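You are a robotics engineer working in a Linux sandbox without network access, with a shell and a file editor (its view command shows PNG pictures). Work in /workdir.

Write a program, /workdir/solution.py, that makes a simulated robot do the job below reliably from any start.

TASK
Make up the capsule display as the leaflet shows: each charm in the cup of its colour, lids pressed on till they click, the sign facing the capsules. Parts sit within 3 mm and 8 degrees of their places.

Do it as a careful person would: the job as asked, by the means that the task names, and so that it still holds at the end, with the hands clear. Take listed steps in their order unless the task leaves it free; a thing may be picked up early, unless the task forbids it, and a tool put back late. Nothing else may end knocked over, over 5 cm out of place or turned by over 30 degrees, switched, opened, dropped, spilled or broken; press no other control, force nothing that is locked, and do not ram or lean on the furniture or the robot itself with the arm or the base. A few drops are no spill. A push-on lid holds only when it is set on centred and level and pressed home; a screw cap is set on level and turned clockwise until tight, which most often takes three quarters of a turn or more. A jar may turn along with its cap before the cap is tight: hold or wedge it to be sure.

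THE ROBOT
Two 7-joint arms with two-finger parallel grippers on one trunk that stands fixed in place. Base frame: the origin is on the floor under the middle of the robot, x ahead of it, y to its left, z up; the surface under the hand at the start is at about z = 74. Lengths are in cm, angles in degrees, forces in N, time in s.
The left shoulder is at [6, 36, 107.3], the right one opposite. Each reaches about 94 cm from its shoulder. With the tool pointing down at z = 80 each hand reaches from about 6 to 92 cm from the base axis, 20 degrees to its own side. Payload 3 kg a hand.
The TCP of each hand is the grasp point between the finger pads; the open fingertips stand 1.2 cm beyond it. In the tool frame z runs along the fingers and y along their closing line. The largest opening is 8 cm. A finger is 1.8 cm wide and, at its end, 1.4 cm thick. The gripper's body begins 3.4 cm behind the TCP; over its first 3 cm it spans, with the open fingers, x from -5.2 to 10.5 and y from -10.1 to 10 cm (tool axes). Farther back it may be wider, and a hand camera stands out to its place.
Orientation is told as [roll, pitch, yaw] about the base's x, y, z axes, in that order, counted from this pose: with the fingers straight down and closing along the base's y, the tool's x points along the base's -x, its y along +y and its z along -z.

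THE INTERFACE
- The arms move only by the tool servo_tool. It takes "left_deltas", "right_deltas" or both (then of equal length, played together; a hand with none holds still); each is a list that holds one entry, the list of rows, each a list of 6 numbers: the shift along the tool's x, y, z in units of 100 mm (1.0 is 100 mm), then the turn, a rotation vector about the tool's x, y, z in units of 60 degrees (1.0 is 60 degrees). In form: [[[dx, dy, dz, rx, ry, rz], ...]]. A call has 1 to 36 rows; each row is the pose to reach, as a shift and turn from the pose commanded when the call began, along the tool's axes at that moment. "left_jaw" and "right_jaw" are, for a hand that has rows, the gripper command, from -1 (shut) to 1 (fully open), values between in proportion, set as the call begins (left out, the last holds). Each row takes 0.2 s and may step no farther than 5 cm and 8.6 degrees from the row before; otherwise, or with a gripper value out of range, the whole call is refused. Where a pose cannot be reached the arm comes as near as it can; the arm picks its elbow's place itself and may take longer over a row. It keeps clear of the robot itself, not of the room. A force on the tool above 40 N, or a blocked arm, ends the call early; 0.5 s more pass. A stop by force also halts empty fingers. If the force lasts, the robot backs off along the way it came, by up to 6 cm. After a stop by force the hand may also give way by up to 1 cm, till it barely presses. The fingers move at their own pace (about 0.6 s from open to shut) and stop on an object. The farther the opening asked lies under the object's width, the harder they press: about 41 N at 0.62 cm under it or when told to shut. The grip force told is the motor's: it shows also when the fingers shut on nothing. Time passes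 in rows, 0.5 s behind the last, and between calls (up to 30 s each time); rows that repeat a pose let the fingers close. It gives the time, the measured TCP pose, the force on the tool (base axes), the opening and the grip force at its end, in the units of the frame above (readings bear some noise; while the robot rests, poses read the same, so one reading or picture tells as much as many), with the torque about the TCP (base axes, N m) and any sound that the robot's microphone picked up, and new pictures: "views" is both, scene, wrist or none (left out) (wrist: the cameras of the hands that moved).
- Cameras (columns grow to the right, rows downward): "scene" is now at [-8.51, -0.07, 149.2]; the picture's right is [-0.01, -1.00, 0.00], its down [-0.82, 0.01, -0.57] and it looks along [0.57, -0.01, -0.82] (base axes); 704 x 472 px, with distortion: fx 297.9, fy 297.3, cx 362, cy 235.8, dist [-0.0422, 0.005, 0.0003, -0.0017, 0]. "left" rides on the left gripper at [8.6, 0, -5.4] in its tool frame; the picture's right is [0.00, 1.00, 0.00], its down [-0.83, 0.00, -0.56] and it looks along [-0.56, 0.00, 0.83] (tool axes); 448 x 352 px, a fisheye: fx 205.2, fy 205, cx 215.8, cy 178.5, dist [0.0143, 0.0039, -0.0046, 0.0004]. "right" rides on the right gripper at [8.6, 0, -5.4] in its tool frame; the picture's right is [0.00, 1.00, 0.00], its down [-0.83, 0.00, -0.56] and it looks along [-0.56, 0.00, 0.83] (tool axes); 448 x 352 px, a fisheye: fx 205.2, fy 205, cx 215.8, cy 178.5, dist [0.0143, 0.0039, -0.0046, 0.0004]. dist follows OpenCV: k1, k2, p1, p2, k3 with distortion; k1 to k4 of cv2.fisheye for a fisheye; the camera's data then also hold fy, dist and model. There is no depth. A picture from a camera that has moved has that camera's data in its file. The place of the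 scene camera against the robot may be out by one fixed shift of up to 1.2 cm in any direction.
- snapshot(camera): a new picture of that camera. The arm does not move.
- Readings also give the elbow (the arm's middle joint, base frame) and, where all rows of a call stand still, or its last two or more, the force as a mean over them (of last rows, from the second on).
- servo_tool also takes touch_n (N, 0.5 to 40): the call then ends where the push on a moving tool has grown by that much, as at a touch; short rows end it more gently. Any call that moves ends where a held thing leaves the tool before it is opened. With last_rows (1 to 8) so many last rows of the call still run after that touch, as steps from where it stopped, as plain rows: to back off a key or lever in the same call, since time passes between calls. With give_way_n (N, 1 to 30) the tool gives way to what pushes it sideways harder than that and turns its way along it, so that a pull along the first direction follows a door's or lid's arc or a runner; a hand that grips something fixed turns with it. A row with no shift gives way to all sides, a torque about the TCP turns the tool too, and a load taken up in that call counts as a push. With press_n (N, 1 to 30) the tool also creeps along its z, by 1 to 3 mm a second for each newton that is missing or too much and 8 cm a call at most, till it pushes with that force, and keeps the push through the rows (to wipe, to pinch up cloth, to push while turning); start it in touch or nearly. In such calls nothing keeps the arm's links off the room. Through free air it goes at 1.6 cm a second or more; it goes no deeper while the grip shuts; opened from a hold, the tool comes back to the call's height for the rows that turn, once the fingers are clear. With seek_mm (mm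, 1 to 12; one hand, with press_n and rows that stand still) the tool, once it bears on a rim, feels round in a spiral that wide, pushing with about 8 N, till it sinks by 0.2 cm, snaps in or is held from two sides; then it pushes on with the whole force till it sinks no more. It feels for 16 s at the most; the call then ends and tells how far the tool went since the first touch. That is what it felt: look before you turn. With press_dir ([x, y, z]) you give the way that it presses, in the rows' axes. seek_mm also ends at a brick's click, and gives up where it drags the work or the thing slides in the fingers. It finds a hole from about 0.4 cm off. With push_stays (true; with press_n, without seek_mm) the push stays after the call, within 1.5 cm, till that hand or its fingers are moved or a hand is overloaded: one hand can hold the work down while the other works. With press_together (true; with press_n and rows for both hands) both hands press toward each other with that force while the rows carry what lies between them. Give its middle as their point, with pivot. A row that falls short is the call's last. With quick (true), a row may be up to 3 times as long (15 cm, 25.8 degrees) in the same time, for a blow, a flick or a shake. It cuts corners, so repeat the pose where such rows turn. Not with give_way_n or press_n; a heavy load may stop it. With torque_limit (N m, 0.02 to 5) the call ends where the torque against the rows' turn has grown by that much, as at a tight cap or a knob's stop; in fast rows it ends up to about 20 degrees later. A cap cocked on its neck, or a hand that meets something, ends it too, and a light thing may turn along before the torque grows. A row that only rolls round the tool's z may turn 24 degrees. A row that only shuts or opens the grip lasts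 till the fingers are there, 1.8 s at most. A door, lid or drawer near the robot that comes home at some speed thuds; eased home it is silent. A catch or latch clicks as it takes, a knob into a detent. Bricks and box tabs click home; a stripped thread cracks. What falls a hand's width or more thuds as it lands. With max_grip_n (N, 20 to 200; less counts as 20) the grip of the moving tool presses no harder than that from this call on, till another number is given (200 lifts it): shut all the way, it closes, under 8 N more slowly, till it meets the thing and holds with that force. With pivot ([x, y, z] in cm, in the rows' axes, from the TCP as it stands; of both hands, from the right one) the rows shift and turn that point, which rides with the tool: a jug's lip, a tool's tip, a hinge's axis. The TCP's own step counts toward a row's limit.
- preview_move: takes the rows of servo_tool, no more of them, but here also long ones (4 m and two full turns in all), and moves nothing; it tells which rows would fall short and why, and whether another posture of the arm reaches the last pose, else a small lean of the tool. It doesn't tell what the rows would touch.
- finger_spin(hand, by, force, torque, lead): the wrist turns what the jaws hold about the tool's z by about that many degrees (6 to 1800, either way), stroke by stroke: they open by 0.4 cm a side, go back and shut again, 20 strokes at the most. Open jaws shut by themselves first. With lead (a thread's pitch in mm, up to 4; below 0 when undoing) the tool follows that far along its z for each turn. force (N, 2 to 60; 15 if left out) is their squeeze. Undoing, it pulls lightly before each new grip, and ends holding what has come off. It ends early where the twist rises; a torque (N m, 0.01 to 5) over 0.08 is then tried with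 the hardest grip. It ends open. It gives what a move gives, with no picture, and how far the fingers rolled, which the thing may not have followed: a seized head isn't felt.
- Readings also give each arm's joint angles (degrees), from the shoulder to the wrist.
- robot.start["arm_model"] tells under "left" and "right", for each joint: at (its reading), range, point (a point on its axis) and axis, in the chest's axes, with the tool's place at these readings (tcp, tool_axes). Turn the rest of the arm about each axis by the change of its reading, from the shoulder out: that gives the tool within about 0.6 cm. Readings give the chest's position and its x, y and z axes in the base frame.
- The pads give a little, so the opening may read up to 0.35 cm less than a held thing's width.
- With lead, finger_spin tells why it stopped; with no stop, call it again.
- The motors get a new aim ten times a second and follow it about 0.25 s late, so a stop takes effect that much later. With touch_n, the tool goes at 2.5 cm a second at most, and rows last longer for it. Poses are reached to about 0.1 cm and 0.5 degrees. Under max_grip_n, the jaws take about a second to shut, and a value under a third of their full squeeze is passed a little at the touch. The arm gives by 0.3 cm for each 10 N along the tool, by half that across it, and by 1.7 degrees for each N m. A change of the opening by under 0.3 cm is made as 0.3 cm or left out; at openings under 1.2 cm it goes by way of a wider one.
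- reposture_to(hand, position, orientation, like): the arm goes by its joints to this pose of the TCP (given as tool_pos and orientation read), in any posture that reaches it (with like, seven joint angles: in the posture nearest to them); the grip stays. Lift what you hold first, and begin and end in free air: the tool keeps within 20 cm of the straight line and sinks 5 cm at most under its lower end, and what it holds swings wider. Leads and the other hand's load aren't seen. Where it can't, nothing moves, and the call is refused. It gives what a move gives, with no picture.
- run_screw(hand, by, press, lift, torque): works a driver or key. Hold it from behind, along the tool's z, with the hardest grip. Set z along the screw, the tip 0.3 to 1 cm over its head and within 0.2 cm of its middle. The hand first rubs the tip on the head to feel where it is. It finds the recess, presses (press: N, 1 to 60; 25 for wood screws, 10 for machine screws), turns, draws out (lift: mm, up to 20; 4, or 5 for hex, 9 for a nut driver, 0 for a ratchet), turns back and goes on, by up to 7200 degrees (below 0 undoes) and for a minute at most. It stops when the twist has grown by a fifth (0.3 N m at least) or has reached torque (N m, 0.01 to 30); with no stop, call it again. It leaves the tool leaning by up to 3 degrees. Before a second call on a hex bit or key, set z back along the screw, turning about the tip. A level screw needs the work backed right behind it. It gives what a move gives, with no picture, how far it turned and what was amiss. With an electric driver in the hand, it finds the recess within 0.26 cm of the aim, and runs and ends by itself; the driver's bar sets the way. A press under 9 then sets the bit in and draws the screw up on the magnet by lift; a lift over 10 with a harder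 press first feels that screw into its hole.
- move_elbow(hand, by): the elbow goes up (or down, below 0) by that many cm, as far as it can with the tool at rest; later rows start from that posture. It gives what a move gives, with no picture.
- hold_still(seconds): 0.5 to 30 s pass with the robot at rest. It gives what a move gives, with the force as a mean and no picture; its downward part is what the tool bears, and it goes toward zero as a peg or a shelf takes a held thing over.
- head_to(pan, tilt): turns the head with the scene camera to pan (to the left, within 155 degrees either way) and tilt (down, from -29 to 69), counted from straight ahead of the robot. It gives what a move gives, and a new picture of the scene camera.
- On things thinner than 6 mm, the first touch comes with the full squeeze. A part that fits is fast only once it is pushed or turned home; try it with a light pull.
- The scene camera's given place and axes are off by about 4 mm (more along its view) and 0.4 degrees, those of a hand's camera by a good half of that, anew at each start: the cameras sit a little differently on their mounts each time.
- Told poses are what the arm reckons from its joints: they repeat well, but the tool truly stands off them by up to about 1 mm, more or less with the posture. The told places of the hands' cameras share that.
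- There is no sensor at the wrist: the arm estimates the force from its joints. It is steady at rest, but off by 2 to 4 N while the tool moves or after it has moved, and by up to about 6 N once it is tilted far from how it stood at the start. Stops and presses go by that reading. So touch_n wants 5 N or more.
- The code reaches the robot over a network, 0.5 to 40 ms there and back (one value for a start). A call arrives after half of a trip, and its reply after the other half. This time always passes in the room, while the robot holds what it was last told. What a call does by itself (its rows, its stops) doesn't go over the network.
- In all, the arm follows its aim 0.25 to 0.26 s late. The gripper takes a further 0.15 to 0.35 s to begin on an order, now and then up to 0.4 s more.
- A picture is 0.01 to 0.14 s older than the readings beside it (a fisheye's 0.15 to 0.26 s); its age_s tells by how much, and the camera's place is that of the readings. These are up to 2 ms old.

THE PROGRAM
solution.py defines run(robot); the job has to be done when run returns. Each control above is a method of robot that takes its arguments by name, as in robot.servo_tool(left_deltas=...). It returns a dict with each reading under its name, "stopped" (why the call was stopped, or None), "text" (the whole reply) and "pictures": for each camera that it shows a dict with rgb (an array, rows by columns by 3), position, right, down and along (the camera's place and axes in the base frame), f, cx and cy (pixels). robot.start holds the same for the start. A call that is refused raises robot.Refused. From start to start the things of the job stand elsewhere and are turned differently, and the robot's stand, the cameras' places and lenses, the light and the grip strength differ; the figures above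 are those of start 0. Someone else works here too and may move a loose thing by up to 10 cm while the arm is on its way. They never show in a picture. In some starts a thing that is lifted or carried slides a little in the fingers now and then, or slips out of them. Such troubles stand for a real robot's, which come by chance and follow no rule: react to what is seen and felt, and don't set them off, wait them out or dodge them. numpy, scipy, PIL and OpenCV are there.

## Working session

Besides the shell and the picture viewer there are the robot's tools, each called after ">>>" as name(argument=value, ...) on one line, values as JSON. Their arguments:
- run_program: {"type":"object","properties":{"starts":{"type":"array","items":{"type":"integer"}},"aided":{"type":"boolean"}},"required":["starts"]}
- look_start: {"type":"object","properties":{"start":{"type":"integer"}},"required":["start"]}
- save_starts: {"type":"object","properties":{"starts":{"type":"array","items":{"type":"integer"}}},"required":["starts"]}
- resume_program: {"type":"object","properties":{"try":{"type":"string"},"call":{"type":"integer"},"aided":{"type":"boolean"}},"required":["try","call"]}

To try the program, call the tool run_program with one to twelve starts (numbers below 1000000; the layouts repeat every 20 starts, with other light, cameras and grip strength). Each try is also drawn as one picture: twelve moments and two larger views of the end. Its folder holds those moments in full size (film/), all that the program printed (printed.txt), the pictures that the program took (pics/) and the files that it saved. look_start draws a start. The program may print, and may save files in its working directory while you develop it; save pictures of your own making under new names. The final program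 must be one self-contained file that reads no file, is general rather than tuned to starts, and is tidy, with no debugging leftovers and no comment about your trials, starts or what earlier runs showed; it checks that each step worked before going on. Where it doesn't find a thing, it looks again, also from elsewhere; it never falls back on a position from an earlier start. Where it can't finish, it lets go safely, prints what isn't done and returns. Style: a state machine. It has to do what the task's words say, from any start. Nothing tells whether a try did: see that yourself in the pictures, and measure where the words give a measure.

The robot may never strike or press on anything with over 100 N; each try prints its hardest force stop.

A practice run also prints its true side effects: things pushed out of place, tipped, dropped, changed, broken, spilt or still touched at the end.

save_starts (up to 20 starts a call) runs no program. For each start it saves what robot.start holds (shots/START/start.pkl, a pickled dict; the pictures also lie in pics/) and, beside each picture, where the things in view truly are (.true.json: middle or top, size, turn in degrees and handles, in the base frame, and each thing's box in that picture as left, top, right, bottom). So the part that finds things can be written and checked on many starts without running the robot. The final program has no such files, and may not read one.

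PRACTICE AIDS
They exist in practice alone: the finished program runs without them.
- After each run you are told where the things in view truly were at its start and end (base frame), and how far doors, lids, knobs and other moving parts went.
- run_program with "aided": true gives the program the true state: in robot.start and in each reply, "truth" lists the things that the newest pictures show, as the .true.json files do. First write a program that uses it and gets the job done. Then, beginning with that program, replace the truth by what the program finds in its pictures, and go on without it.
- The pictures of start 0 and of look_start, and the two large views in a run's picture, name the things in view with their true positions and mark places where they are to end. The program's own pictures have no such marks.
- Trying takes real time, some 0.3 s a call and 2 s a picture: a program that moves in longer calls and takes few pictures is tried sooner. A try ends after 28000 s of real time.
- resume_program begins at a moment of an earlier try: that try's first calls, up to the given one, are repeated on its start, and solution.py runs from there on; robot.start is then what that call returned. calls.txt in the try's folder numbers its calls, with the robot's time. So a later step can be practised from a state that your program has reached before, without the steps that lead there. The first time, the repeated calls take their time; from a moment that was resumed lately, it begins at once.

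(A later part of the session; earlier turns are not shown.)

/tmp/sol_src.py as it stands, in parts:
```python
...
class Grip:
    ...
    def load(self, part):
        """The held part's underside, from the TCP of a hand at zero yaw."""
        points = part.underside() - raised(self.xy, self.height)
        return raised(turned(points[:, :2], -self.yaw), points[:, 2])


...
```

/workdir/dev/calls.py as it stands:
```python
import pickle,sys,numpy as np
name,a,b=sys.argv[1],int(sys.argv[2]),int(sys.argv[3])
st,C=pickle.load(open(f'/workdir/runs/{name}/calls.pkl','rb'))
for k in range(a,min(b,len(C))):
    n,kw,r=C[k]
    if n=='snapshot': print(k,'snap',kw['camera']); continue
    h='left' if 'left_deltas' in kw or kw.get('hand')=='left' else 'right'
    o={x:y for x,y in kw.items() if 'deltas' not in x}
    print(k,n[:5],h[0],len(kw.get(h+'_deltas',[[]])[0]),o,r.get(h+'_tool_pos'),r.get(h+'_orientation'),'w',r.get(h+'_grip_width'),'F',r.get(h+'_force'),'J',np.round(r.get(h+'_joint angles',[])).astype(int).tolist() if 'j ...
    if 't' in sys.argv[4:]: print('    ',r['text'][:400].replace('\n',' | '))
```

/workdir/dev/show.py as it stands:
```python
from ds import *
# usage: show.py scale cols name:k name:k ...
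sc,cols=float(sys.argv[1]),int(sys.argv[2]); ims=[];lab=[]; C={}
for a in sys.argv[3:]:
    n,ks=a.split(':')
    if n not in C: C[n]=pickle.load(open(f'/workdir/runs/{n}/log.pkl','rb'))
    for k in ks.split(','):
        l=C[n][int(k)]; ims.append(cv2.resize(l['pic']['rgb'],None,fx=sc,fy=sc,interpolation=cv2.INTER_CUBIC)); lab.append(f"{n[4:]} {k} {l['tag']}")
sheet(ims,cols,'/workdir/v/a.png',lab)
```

View /workdir/v/a.png

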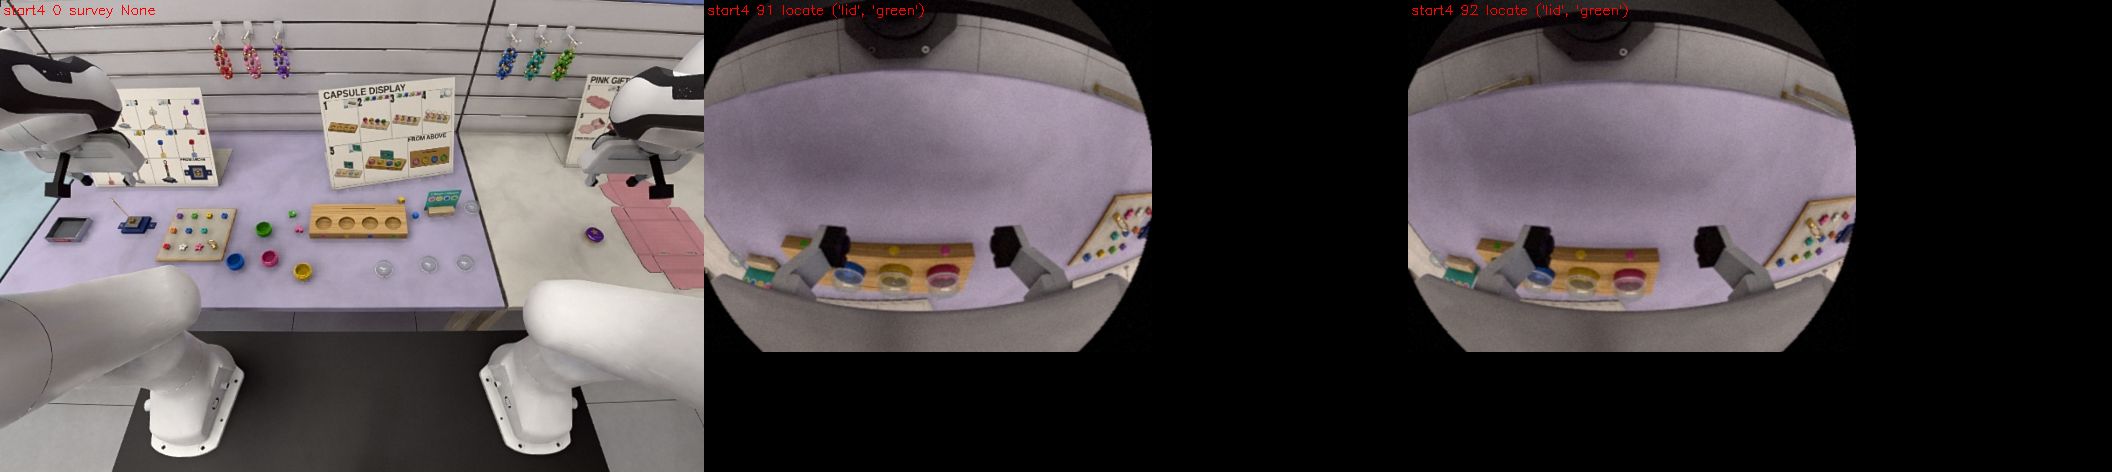

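```bash
cd /workdir && sed -n 1,95p src/d1_plan.py | grep -n -A7 "def opened\|def grown\|def at(" ; cat dev/t_spot.py | head -30
```

```text
49:    def at(self, layer, xy):
50-        cell = np.rint((xy - self.corner) / self.CELL).astype(int)
51-        cell = np.clip(cell, 0, np.array(self.shape) - 1)
52-        return layer[cell[..., 0], cell[..., 1]]
53-
54-    def cast(self, corners):
55-        """The cells hidden behind the convex solid with these corners."""
56-        eye, mask = self.view.pos, np.zeros(self.shape, np.uint8)
--
69:    def grown(self, blob, by):
70-        return cv2.dilate(blob.astype(np.uint8), disc(by / self.CELL)) > 0
71-
72:    def opened(self, mask, by):
73-        return cv2.morphologyEx(mask.astype(np.uint8), cv2.MORPH_OPEN, disc(by / self.CELL)) > 0
74-
75-    def on_table(self, blob):
76-        """The share of a patch's surroundings that is bare table."""
77-        around = self.grown(blob, 2.0) & ~self.grown(blob, 0.8) & self.seen
78-        return self.table[around].mean() if around.any() else 0.0
79-
import sys; sys.path.insert(0,'/workdir/dev')
from ds import *
L=logs('00[78]_start*'); ST=starts()
cases=[(k,mkview(v[0]),v[0]['truth']) for k,v in L.items()]+[(s,S.View(st['pictures']['scene']),T['things']) for s,(st,T) in ST.items()]
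CH={'heart':'pink','star':'yellow','dice':'blue','bear':'green'}
ims=[]
for k,v,T in cases:
    t0=time.time()
    b=S.spot_block(v); tb=[t for t in T if 'block' in t['name']]
    if b is None: print(k,'NO BLOCK'); continue
    lf=S.spot_leaflets(v,b[0]); tr=S.spot_trays(v)
    fx=[S.Prism(b[0],S.BLOCK_Z,b[1],S.BLOCK_HALF)]+tr+lf
    ts=[t for t in T if t['name']=='capsule sign']
    sg=S.spot_sign(v,fx)
    if sg: fx+=[S.Prism(sg.xy,76.2,sg.yaw,S.REST_HALF),S.Prism(sg.xy,83.1,sg.yaw,S.SIGN_HALF)]
    sge=((sg.xy-ts[0]['centre'][:2]).round(1),sg.yaw-ts[0]['yaw']) if sg and ts else None
    parts=[p for p in S.spot_parts(v,fx) if np.linalg.norm(p.xy-b[0])<54]; dt=time.time()-t0
    TT=[t for t in T if t['name'] in('capsule cup','capsule lid') or 'charm' in t['name']]
    miss=[];err=[];used=set()
    for t in TT:
        kind='cup' if 'cup' in t['name'] else 'lid' if 'lid' in t['name'] else 'charm'
        c=[(np.linalg.norm(p.xy-t['centre'][:2]),i) for i,p in enumerate(parts) if p.kind==kind and (kind!='charm' or p.colour==CH[t['name'].split()[0]])]
        if c and min(c)[0]<2.8: err.append(min(c)[0]); used.add(min(c)[1])
        else: miss.append((t['name'],t['centre'][:2]))
    fp=[(p.kind,p.colour,p.xy.round().tolist(),round(float(p.yaw),3)) for i,p in enumerate(parts) if i not in used]
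    print(k,'blk',(b[0]-tb[0]['centre'][:2]).round(1),round(S.wrap(2*(b[1]-tb[0]['yaw']))/2,1),'sg',sge,'lf',len(lf),'tr',len(tr),'err %.1f'%max(err),'lidmin %.3f'%min([1]+[p.yaw for i,p in enumerate(parts) if i in used and p.kind=='lid']),'miss',miss,'FP',fp,'%.1fs'%dt)
    im=v.rgb.copy()
    for f in fx: c=f.corners(0); draw(v,im,c[:4],(255,0,0)); draw(v,im,c[4:],(255,255,0))
    for p in parts: draw(v,im,S.raised(p.xy+S.circle(2.6 if p.kind!='charm' else 1.6,16),75),(0,0,0) if p.kind=='lid' else (255,255,255))
    ims.append(im[60:340,60:620])
```

```bash
cd /workdir && sed -n '/^-- locate (.sign/,$p' runs/025_start16/debug.txt | head -44 | cut -c1-150; python dev/calls.py 025_start16 374 410 | cut -c1-170
```

```text
-- locate ('sign', 'teal') call 366 pic 95 t 715.9
    sign fit 1.0
    measure sign [ 57.05 -17.25  74.6    0.     0.   -72.79] upright
-- plan ('sign', 'teal') call 368 pic 96 t 720.1
    move upright right Grip(yaw=0, xy=(0, 0), height=5.9, width=0.3, force=60.0, penalty=0.0, pitch=0.0, play=2.2) -72.79 2.0 89.38 2.0 None
-- approach ('sign', 'teal') call 368 pic 96 t 720.1
    sign [ 57.1  -17.2   74.6    0.     0.   -73.46] 0.69
-- take ('sign', 'teal') call 371 pic 97 t 731.4
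    gripped [ 0.01 -0.08 -0.03] 0.24 30.0
-- carry ('sign', 'teal') call 376 pic 98 t 738.9
    carried 84.0 0.32
-- line_up ('sign', 'teal') call 378 pic 98 t 748.1
    block [ 0.32 -0.03  0.    0.    0.   -0.38] 0.44
    SETBACK 1 find_block
-- find_block ('sign', 'teal') call 379 pic 99 t 748.1
    block [ 0.34 -0.1   0.    0.    0.   -0.47] 1.0
-- carry ('sign', 'teal') call 383 pic 101 t 753.0
    carried 84.0 0.32
-- line_up ('sign', 'teal') call 384 pic 101 t 757.3
-- slot_sign ('sign', 'teal') call 385 pic 101 t 758.2
    probe [-0.03  0.04  0.85] [0.2, 2.7, 6.5]
    corner [-0.02  0.05 -0.2 ] [-0.4, 0.5, 3.9]
    seek [ 0.25  0.45 -1.15] [-1.2, -1.1, 1.8] stopped in row 8 (right hand): it sank and bears again, or is held from two sides; the commanded pose i
    sign down [ 0.15 -0.45  0.61] [3.9, -1.1, 7.8]
    SETBACK 2 find_block
-- find_block ('sign', 'teal') call 396 pic 101 t 778.4
    block [ 0.18 -0.08  0.    0.    0.    0.27] 0.99
-- carry ('sign', 'teal') call 400 pic 103 t 783.1
    carried 84.0 0.21
-- line_up ('sign', 'teal') call 401 pic 103 t 787.4
-- slot_sign ('sign', 'teal') call 402 pic 103 t 788.3
    probe [ 0.13 -0.07  0.94] [2.8, 1.7, 6.7]
    RAISED stopped in row 6 (right hand): the held thing left the tool; the commanded pose is now the measured one
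-- recover ('sign', 'teal') call 408 pic 103 t 795.8
    SETBACK 4 check_sign
-- check_sign ('sign', 'teal') call 409 pic 103 t 797.1
    sign in [-3.89 -0.35  0.   20.36  0.    0.  ] 0.34
    SETBACK 5 search
-- search ('sign', 'teal') call 411 pic 104 t 801.3
    SETBACK 6 locate
-- locate ('sign', 'teal') call 417 pic 106 t 817.5
    sign fit 0.43
    measure sign [ 47.19  12.09  74.6    0.     0.   -90.54] None
    SETBACK 7 locate
374 servo r 8 {'max_grip_n': 60.0, 'right_jaw': -1.0} [57.11, -17.28, 80.47] [0.1, 0.0, -73.4] w 0.24 F [1.8, -0.2, 1.4] J   
375 snap right
376 servo r 36 {} [51.51, 12.65, 83.87] [0.4, -0.1, 86.3] w 0.24 F [-2.2, -0.3, 1.6] J   
377 servo r 4 {} [52.91, 12.41, 83.88] [0.5, 0.1, 89.0] w 0.32 F [-3.3, 1.3, 2.6] J   
378 snap right
379 servo r 9 {} [56.89, 20.06, 101.5] [-0.2, 0.0, 89.3] w 0.21 F [1.2, -0.6, 2.0] J   
380 snap right
381 servo r 7 {} [56.92, 19.98, 91.51] [-0.2, 0.0, 89.5] w 0.21 F [3.9, -0.1, 1.2] J   
382 snap right
383 servo r 18 {} [53.35, 12.35, 83.86] [0.4, 0.2, 89.2] w 0.32 F [-1.8, 1.0, 0.1] J   
384 servo r 2 {} [53.37, 12.44, 83.7] [0.2, 0.1, 88.7] w 0.32 F [-0.7, -0.6, 0.4] J   
385 servo r 1 {} [52.5, 12.46, 83.71] [0.1, 0.1, 88.8] w 0.24 F [1.2, -0.3, 1.7] J   
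386 servo r 6 {'touch_n': 6.0} [52.46, 12.51, 83.34] [0.2, 0.1, 88.8] w 0.24 F [0.2, 1.3, 0.8] J  stopped in row 4 (right hand): the force on the tool changed by as muc 
387 servo r 5 {'press_n': 7.0} [52.47, 12.58, 83.25] [0.0, 0.4, 88.9] w 0.24 F [0.2, 2.7, 6.5] J   
388 servo r 1 {} [52.56, 12.46, 83.78] [0.2, 0.1, 88.8] w 0.24 F [-0.7, 1.5, 0.8] J   
389 servo r 4 {} [53.3, 12.42, 84.42] [0.1, -6.4, 88.5] w 0.28 F [-2.0, -1.2, 1.1] J   
390 servo r 8 {'touch_n': 6.0} [53.28, 12.51, 83.61] [0.1, -6.5, 88.5] w 0.28 F [-0.4, 0.5, 3.9] J  stopped in row 7 (right hand): the force on the tool changed by as muc
391 servo r 8 {'press_n': 8.0, 'seek_mm': 3} [53.55, 12.91, 82.66] [0.2, -3.1, 90.5] w 0.32 F [-1.2, -1.1, 1.8] J  stopped in row 8 (right hand): it sank and bears again,
392 servo r 10 {} [53.52, 11.52, 83.08] [0.1, -5.9, 88.8] w 0.28 F [-1.1, 2.0, 0.1] J   
393 servo r 11 {'touch_n': 8.0} [53.63, 12.17, 82.89] [0.0, -0.5, 89.1] w 0.32 F [3.3, -0.8, 4.8] J  stopped in row 8 (right hand): the force on the tool changed by as mu
394 servo r 6 {'press_n': 9.0} [53.69, 12.07, 82.76] [-0.1, -0.6, 89.0] w 0.32 F [3.9, -1.1, 7.8] J   
395 servo r 5 {} [53.51, 12.07, 84.43] [0.0, -0.3, 89.2] w 0.24 F [0.0, 0.1, 0.4] J   
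396 servo r 9 {} [57.25, 19.86, 101.63] [-0.3, 0.0, 89.1] w 0.17 F [0.7, 0.2, -1.0] J   
397 snap right
398 servo r 7 {} [57.27, 19.85, 91.66] [-0.3, 0.0, 89.1] w 0.17 F [2.0, 0.0, 1.9] J   
399 snap right
400 servo r 18 {} [53.48, 12.23, 83.97] [-0.3, 0.0, 89.5] w 0.21 F [2.2, 1.1, 1.1] J   
401 servo r 2 {} [53.55, 12.34, 83.9] [-0.3, 0.0, 89.5] w 0.21 F [1.4, -0.1, 1.8] J   
402 servo r 1 {} [52.73, 12.35, 83.81] [-0.3, 0.0, 89.5] w 0.17 F [1.8, 0.3, 1.5] J   
403 servo r 6 {'touch_n': 6.0} [52.75, 12.44, 83.4] [-0.3, -0.1, 89.4] w 0.17 F [1.9, 2.6, 2.6] J  stopped in row 5 (right hand): the force on the tool changed by as muc 
404 servo r 5 {'press_n': 7.0} [52.82, 12.37, 83.34] [-0.5, -0.3, 89.4] w 0.17 F [2.8, 1.7, 6.7] J   
405 servo r 1 {} [52.7, 12.39, 83.84] [-0.3, 0.0, 89.4] w 0.17 F [0.7, 0.2, 0.3] J   
406 servo r 4 {} [53.53, 12.27, 84.57] [-0.5, -6.9, 89.2] w 0.21 F [1.8, 1.0, 1.6] J   
407 servo r 8 {'touch_n': 6.0} [53.53, 12.33, 83.54] [-0.6, -6.9, 89.3] w 0.0 F [1.7, -0.9, 2.3] J  stopped in row 6 (right hand): the held thing left the tool; the comma
408 servo r 4 {} [53.51, 12.29, 85.62] [-0.6, -6.9, 89.3] w 0.0 F [0.8, 0.3, -0.4] J   
409 servo r 18 {'right_jaw': 1.0} [53.88, 12.29, 89.58] [0.3, 0.6, 179.1] w 7.94 F [2.0, 0.4, 0.5] J   
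```

```bash
cd /workdir && python - <<'EOF'
import pickle
log=pickle.load(open('/workdir/runs/025_start16/log.pkl','rb'))
for k in range(96,104):
    l=log[k]; print(k,l['call'],l['tag'][:10],l['state']['right_tool_pos'],[(t['centre'],t['yaw'],t['foot_top_z'],t.get('size')) for t in l['truth'] if t['name'] in('capsule sign',)],[(t['centre'],t['yaw']) for t in l['truth'] if 'block' in t['name']])
EOF
grep -h -A1 "take ('sign" runs/025_*/debug.txt | grep gripped | tr '\n' ' '; grep -h "probe\|sign down\|corner" runs/025_*/debug.txt | cut -c1-70 | paste - - | head -12; python dev/show.py 1.2 3 025_start16:97,98,100
```

```text
96 371 approach ( [57.17, -17.35, 85.77] [([57.1, -17.2, 78.8], -73.0, [74.6, 83.1], [10.0, 0.3, 8.5])] [([56.7, 12.4, 75.2], 89.0)]
97 376 take ('sig [57.11, -17.28, 80.47] [([57.1, -17.2, 78.8], -73.0, [74.6, 83.1], [10.0, 0.3, 8.5])] [([56.7, 12.4, 75.2], 89.0)]
98 379 line_up (' [52.91, 12.41, 83.88] [([51.9, 11.7, 79.1], 88.0, [74.7, 83.6], [10.0, 0.3, 8.5])] [([57.1, 12.4, 75.2], 89.0)]
99 381 find_block [56.89, 20.06, 101.5] [([56.8, 19.3, 96.6], 89.0, [92.1, 101.2], [10.0, 0.3, 8.5])] [([57.1, 12.4, 75.2], 89.0)]
100 383 find_block [56.92, 19.98, 91.51] [([56.9, 19.3, 86.6], 89.0, [82.1, 91.2], [10.0, 0.3, 8.5])] [([57.1, 12.4, 75.2], 89.0)]
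101 398 find_block [57.25, 19.86, 101.63] [([57.2, 18.8, 96.4], 89.0, [92.0, 100.8], [10.0, 0.3, 8.5])] [([57.3, 12.4, 75.2], 89.0)]
102 400 find_block [57.27, 19.85, 91.66] [([57.2, 18.8, 86.5], 89.0, [82.1, 90.9], [10.0, 0.3, 8.5])] [([57.3, 12.4, 75.2], 89.0)]
103 411 check_sign [53.88, 12.29, 89.58] [([48.4, 11.9, 75.5], 89.0, [73.9, 77.1], [10.0, 0.3, 8.5])] [([57.3, 12.4, 75.2], 89.0)]
    gripped [-0.05  0.   -0.07] 0.25 36.2     gripped [-0.05 -0.06 -0.05] 0.25 34.5     gripped [-0.07  0.05  0.02] 0.27 33.4     gripped [-0.07  0.06 -0.05] 0.27 28.8     gripped [ 0.01 -0.08 -0.03] 0.24 30.0     gripped [ 0.08  0.04 -0.07] 0.22 43.9     gripped [ 0.04 -0.02  0.11] 0.24 37.7     gripped [-0.01 -0.05  0.01] 0.24 43.0     gripped [0.05 0.03 0.06] 0.24 37.9     probe [ 0.04  0.04 -0.07] [-0.7, 1.9, 4.7]	    sign down [ 0.02 -0.03 -0.01] [0.4, -1.3, 10.5]
    probe [-0.05  0.01 -0.08] [0.2, -0.3, 7.2]	    sign down [-0.05 -0.1   0.  ] [-0.1, -2.5, 7.9]
    probe [ 0.01 -0.02  0.  ] [-0.9, 2.0, 5.3]	    sign down [ 0.04  0.06 -0.01] [-1.8, 1.1, 8.8]
    probe [-0.11  0.15 -0.05] [0.7, 1.8, 5.6]	    sign down [-0.07 -0.12 -0.02] [-0.4, -3.2, 7.7]
    probe [-0.03  0.04  0.85] [0.2, 2.7, 6.5]	    corner [-0.02  0.05 -0.2 ] [-0.4, 0.5, 3.9]
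    sign down [ 0.15 -0.45  0.61] [3.9, -1.1, 7.8]	    probe [ 0.13 -0.07  0.94] [2.8, 1.7, 6.7]
    probe [ 0.12  0.07 -0.12] [1.7, 1.1, 6.5]	    sign down [ 0.14 -0.23 -0.01] [-0.9, -0.3, 8.1]
    probe [0.01 0.03 0.11] [1.2, 0.9, 5.8]	    sign down [-0.02 -0.02  0.  ] [-1.5, -2.8, 8.0]
    probe [0.06 0.04 0.  ] [-1.2, -1.4, 5.1]	    sign down [ 0.03 -0.01 -0.01] [-5.1, -4.5, 8.6]
    probe [0.03 0.06 0.05] [-0.9, -2.1, 8.0]	    sign down [ 0.01 -0.02  0.  ] [-3.0, -2.9, 10.0]
```

View /workdir/v/a.png

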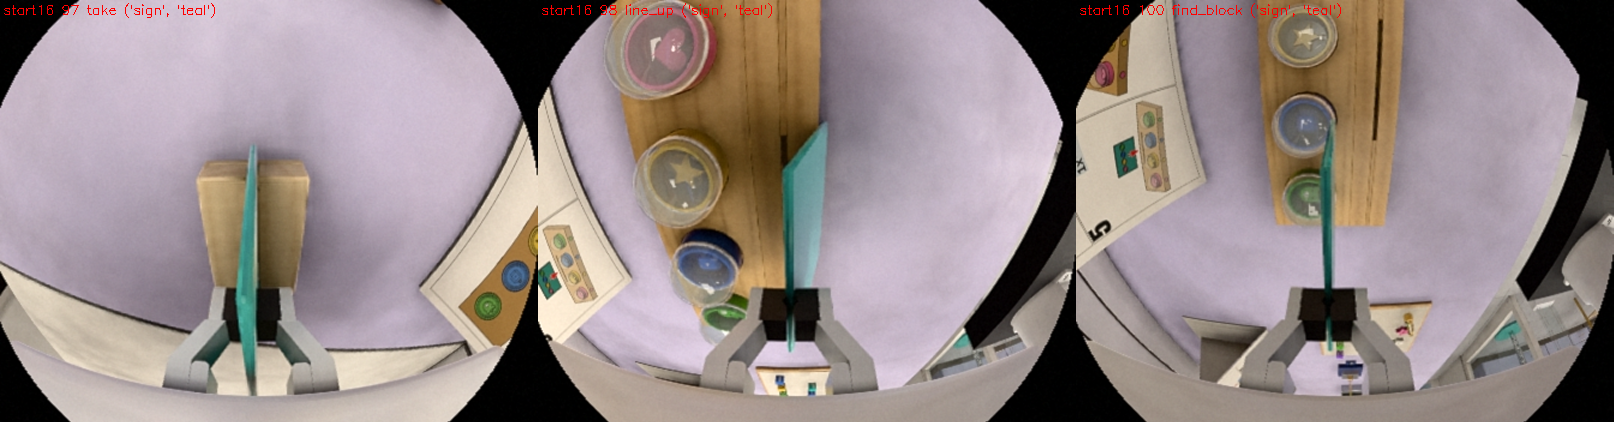

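```bash
cd /workdir; wc -l src/*.py; cat src/a_head.py src/b_geom.py src/c_view.py
```

```text
   63 src/a_head.py
   48 src/b_geom.py
  114 src/c_view.py
  211 src/d1_plan.py
  143 src/d2_fit.py
   62 src/d3_shapes.py
   82 src/e_room.py
  178 src/f_arm.py
  237 src/g_bench.py
  164 src/h_grips.py
  582 src/i_job.py
 1884 total
"""Make up the capsule display as its leaflet shows: cups, charms, lids, sign.

Lengths are in cm and angles in degrees, in the robot's base frame unless said otherwise.
"""
import copy
import math
from collections import Counter
from dataclasses import dataclass, replace
from functools import cached_property
from itertools import product

import cv2
import numpy as np
from scipy import ndimage, sparse
from scipy.optimize import least_squares
from scipy.sparse.csgraph import dijkstra
from scipy.spatial.transform import Rotation

# ---------------------------------------------------------------------------- the kit
TABLE_Z = 74.0
COLOURS = ("pink", "yellow", "blue", "green")   # the leaflet's order, along the block's x

# The block's x runs along the row of wells, its y from the wells to the sign's slot.
BLOCK_HALF, BLOCK_H = (14.2, 5.6), 2.5
BLOCK_Z = TABLE_Z + BLOCK_H
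WELL_R, WELL_PITCH, WELL_Y, WELL_Z = 2.43, 6.8, -1.8, TABLE_Z + 1.4
SLOT_HALF, SLOT_Y, SLOT_Z = (5.11, 0.185), 3.8, WELL_Z

CUP_R, CUP_H = 2.35, 2.7
CUP_TOP = WELL_Z + CUP_H
LID_R, LID_H = 2.4, 2.6
SEAT_Z = {"cup": WELL_Z, "charm": WELL_Z + 0.38, "lid": WELL_Z + 2.15}
SIGN_HALF, SIGN_H = (5.0, 0.15), 8.5
REST_HALF, REST_H, REST_SEAT = (4.0, 2.5), 2.2, 0.6
LEAFLET_WIDTH, LEAFLET_DEPTH, LEAFLET_H, LEAFLET_RISE = 42.0, 19.5, 26.5, 2.0
TRAY_H = 5.0
KIT_RADIUS = 56.0              # things farther from the block belong to other work
WORK_AREA = ((15.0, -62.0), (95.0, 72.0))

# ---------------------------------------------------------------------------- the robot
HANDS = ("left", "right")
TOOL_DOWN = np.diag([-1.0, 1.0, -1.0])
TIP, SHUT_TIP = 1.2, 1.4       # the open and the shut fingertips beyond the TCP
REACH = (23.0, 78.0)           # level distance from a shoulder that a hand pointing down works at
CRAMPED = 33.0                 # nearer to the shoulder than this the elbow has to swing out
HOME, HOME_JOINTS = (38.0, 53.0, 104.0), [-28.0, -32.0, 0.0, 154.0, 0.0, 58.0, -28.0]
FINGER = ((1.25, 0.0, 1.4), (-0.6, 0.0, 1.5), (-2.2, 1.2, 2.7), (-3.6, 1.0, 2.8))   # z, inner and outer y
FIELD = 0.45                   # cosine of the widest angle that a lens shows
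BODY_SIGHT = np.array([0.38, 0.0, 1.0])   # a hand camera sees past its gripper's body on this side of a plane
LILAC = np.array([0.04, 0.14])
MOUNT_SPREAD = np.array([0.3, 0.3, 0.3, 0.3, 0.3, 0.3])
ROOM = 2.0                     # more room than this round a hand is of no use
CRUISE_Z = 85.6                # an empty hand at this height clears every loose thing
LOOK_AHEAD = 7.6               # with the TCP this far past a thing, the hand's camera looks straight down on it
NUDGE = (0.12, 4.0)            # a charm that lies farther off its place is put right
SHAKEN = 0.21                  # and one that its lid has shaken farther than this is uncovered again
MEETING = np.array([42.0, 0.0, 93.0])   # where one hand passes a part to the other
HAND_GAP = 2.5                 # between the TCPs as they meet
SAG = {"cup": 0.6, "charm": 0.2, "lid": 0.9, "sign": 0.9}   # room for a part to slide down in the fingers
BLOCK_DRIFT = np.array([0.3, 0.3, 0.3, 0.9, 0.9, 0.9])   # a larger change of the block's pose calls for a better look
LID_PRESSES = (9.0, 16.0, 23.0, 29.0)   # newtons, tried in turn till the lid clicks
GIVE = 0.009                   # for each newton that it presses down, a hand gives this far away from its shoulder
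CLEAR = 0.7                    # a moving hand and its load stay this far above things


# ---------------------------------------------------------------------------- geometry
def wrap(angle):
    return (angle + 180.0) % 360.0 - 180.0


def unit(vectors):
    return vectors / (np.linalg.norm(vectors, axis=-1, keepdims=True) + 1e-12)


def heading(angle):
    a = np.radians(angle)
    return np.stack([np.cos(a), np.sin(a)], -1)


def turned(xy, angle):
    """Plane points turned about the origin."""
    xy = np.asarray(xy, float)
    c, s = np.cos(np.radians(angle)), np.sin(np.radians(angle))
    return np.stack([c * xy[..., 0] - s * xy[..., 1], s * xy[..., 0] + c * xy[..., 1]], -1)


def raised(xy, z):
    """Plane points given a height."""
    xy = np.asarray(xy, float)
    return np.concatenate([xy, np.broadcast_to(np.asarray(z, float)[..., None], xy.shape[:-1] + (1,))], -1)


def spin(vector):
    return Rotation.from_rotvec(vector, degrees=True).as_matrix()


def tool_axes(yaw, pitch=0.0):
    """The axes of a hand that points down, turned by yaw and leant about its closing line."""
    return spin([0, 0, yaw]) @ spin([0, pitch, 0]) @ TOOL_DOWN


def circle(radius, count):
    return radius * heading(np.arange(count) * 360.0 / count)


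def grid(xs, ys, z):
    return np.array([(x, y, z) for x in xs for y in ys], float)


def disc(radius):
    return cv2.getStructuringElement(cv2.MORPH_ELLIPSE, (2 * round(radius) + 1,) * 2)


# ---------------------------------------------------------------------------- cameras
class View:
    """A picture together with the lens and the place of the camera that took it."""

    def __init__(self, picture, tool=None):
        self.rgb = picture["rgb"]
        self.soft = cv2.GaussianBlur(self.rgb.astype(np.float32), (0, 0), 0.7)
        self.size = np.array(self.rgb.shape[1::-1])
        self.focal = np.array([picture["f"], picture.get("fy", picture["f"])], float)
        self.centre = np.array([picture["cx"], picture["cy"]], float)
        self.dist = np.array(picture.get("dist", np.zeros(5)), float)
        self.fisheye = picture.get("model") == "fisheye"
        self.tool = tool
        told = np.column_stack([picture["right"], picture["down"], picture["along"]])
        self.told = np.array(picture["position"], float), Rotation.from_matrix(told).as_matrix()
        self.pos, self.axes = self.told
        self.hidden = np.zeros(self.size[::-1], bool)
        if tool is not None:
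            pos, axes, width = tool
            joints = [[(x, side * (width / 2 + y), z) for z, *ys in FINGER[k:k + 2] for y in ys for x in (-1.0, 1.0)]
                      for side in (1, -1) for k in range(len(FINGER) - 1)]
            self.hidden = self.without(pos + np.array(joints) @ axes.T).hidden

    def remount(self, error):
        """Apply the camera's mounting error: a shift and a turn in its own axes."""
        self.pos = self.told[0] + self.told[1] @ error[:3]
        self.axes = self.told[1] @ spin(error[3:])
        return self

    def project(self, points):
        q = (np.asarray(points, float) - self.pos) @ self.axes
        x, y, z, k = q[..., 0], q[..., 1], q[..., 2], self.dist
        if self.fisheye:
            r = np.hypot(x, y) + 1e-9
            t = np.arctan2(r, z)
            scale = t * np.polyval([k[3], k[2], k[1], k[0], 1], np.minimum(t, 1.6) ** 2) / r
            return np.stack([x * scale, y * scale], -1) * self.focal + self.centre
        x, y = x / np.maximum(z, 1e-3), y / np.maximum(z, 1e-3)
        r2 = np.minimum(x * x + y * y, 4.0)
        scale = np.polyval([k[4], k[1], k[0], 1], r2)
        return np.stack([x * scale + 2 * k[2] * x * y + k[3] * (r2 + 2 * x * x),
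                         y * scale + k[2] * (r2 + 2 * y * y) + 2 * k[3] * x * y], -1) * self.focal + self.centre

    def rays(self, pixels):
        m, k = (np.asarray(pixels, float) - self.centre) / self.focal, self.dist
        if self.fisheye:
            r = np.linalg.norm(m, axis=-1, keepdims=True) + 1e-9
            t = r
            for _ in range(5):
                t = r / np.polyval([k[3], k[2], k[1], k[0], 1], t * t)
            q = np.concatenate([m * np.sin(t) / r, np.cos(t)], -1)
        else:
            q = raised(cv2.undistortPoints(m.reshape(-1, 1, 2), np.eye(3), k).reshape(m.shape), 1.0)
            q /= np.linalg.norm(q, axis=-1, keepdims=True)
        return q @ self.axes.T

    def on_level(self, pixels, z):
        """Where the rays through these pixels meet the level plane at z."""
        rays = self.rays(pixels)
        reach = (z - self.pos[2]) / np.minimum(rays[..., 2:], -1e-3)
        return (self.pos + rays * reach)[..., :2]

    def shows(self, points):
        """Whether the points fall into the picture, clear of the camera's own hand."""
        points = np.asarray(points, float)
        pixels, rays = self.project(points), points - self.pos
        ahead = rays @ self.axes[:, 2] / np.linalg.norm(rays, axis=-1)
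        shown = np.all((pixels >= 3) & (pixels <= self.size - 4), -1) & (ahead > FIELD)
        cell = np.clip(np.rint(pixels).astype(int), 0, self.size - 1)
        shown &= ~self.hidden[cell[..., 1], cell[..., 0]]
        return shown if self.tool is None else shown & (rays @ self.tool[1] @ BODY_SIGHT > 0)

    def without(self, solids):
        """The same view with the convex solids, each given by points on it, masked out."""
        mask = np.zeros(self.size[::-1], np.uint8)
        for points in solids:
            pixels = np.clip(self.project(points), -2000, 2000)
            cv2.fillConvexPoly(mask, cv2.convexHull(pixels.reshape(-1, 2).astype(np.int32)), 1)
        return self.masked(mask)

    def without_glare(self, points):
        """The same view with all masked out that is much whiter than most of these points."""
        pale = self.mix("pale")
        glare = pale > 1.3 * np.median(self.sample(pale, self.project(points)))
        return self.masked(cv2.morphologyEx(glare.astype(np.uint8), cv2.MORPH_OPEN, disc(4)))

    def masked(self, mask):
        view = copy.copy(self)
        view.hidden = self.hidden | (cv2.dilate(mask.astype(np.uint8), disc(3)) > 0)
        return view

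    @cached_property
    def tint(self):
        """Each pixel's colour against the table's, as logarithms of red and blue over green."""
        logs = np.log(self.soft + 15.0)
        tint = logs[..., ::2] - logs[..., 1:2]
        some = cv2.blur(tint, (5, 5))[::3, ::3][logs[::3, ::3, 1] > np.log(65.0)]
        some = some[(some[:, 0] > -0.08) & (some.sum(1) > 0.09) & (np.abs(some - LILAC).max(1) < 0.15)]
        table = np.median(some, 0) if len(some) > 200 else LILAC
        for _ in range(4):
            near = some[np.linalg.norm(some - table, axis=1) < 0.04]
            table = near.mean(0) if len(near) > 200 else table
        return (tint - table).astype(np.float32)

    def mix(self, name):
        return self.soft.min(-1) if name == "pale" else cv2.transform(self.soft, np.array([MIXES[name]]))

    def sample(self, image, pixels):
        pixels = np.asarray(pixels, np.float32)
        flat = pixels.reshape(-1, pixels.shape[-2], 2)
        values = cv2.remap(image, flat, None, cv2.INTER_LINEAR, borderMode=cv2.BORDER_REPLICATE)
        return values.reshape(pixels.shape[:-1] + image.shape[2:])
```

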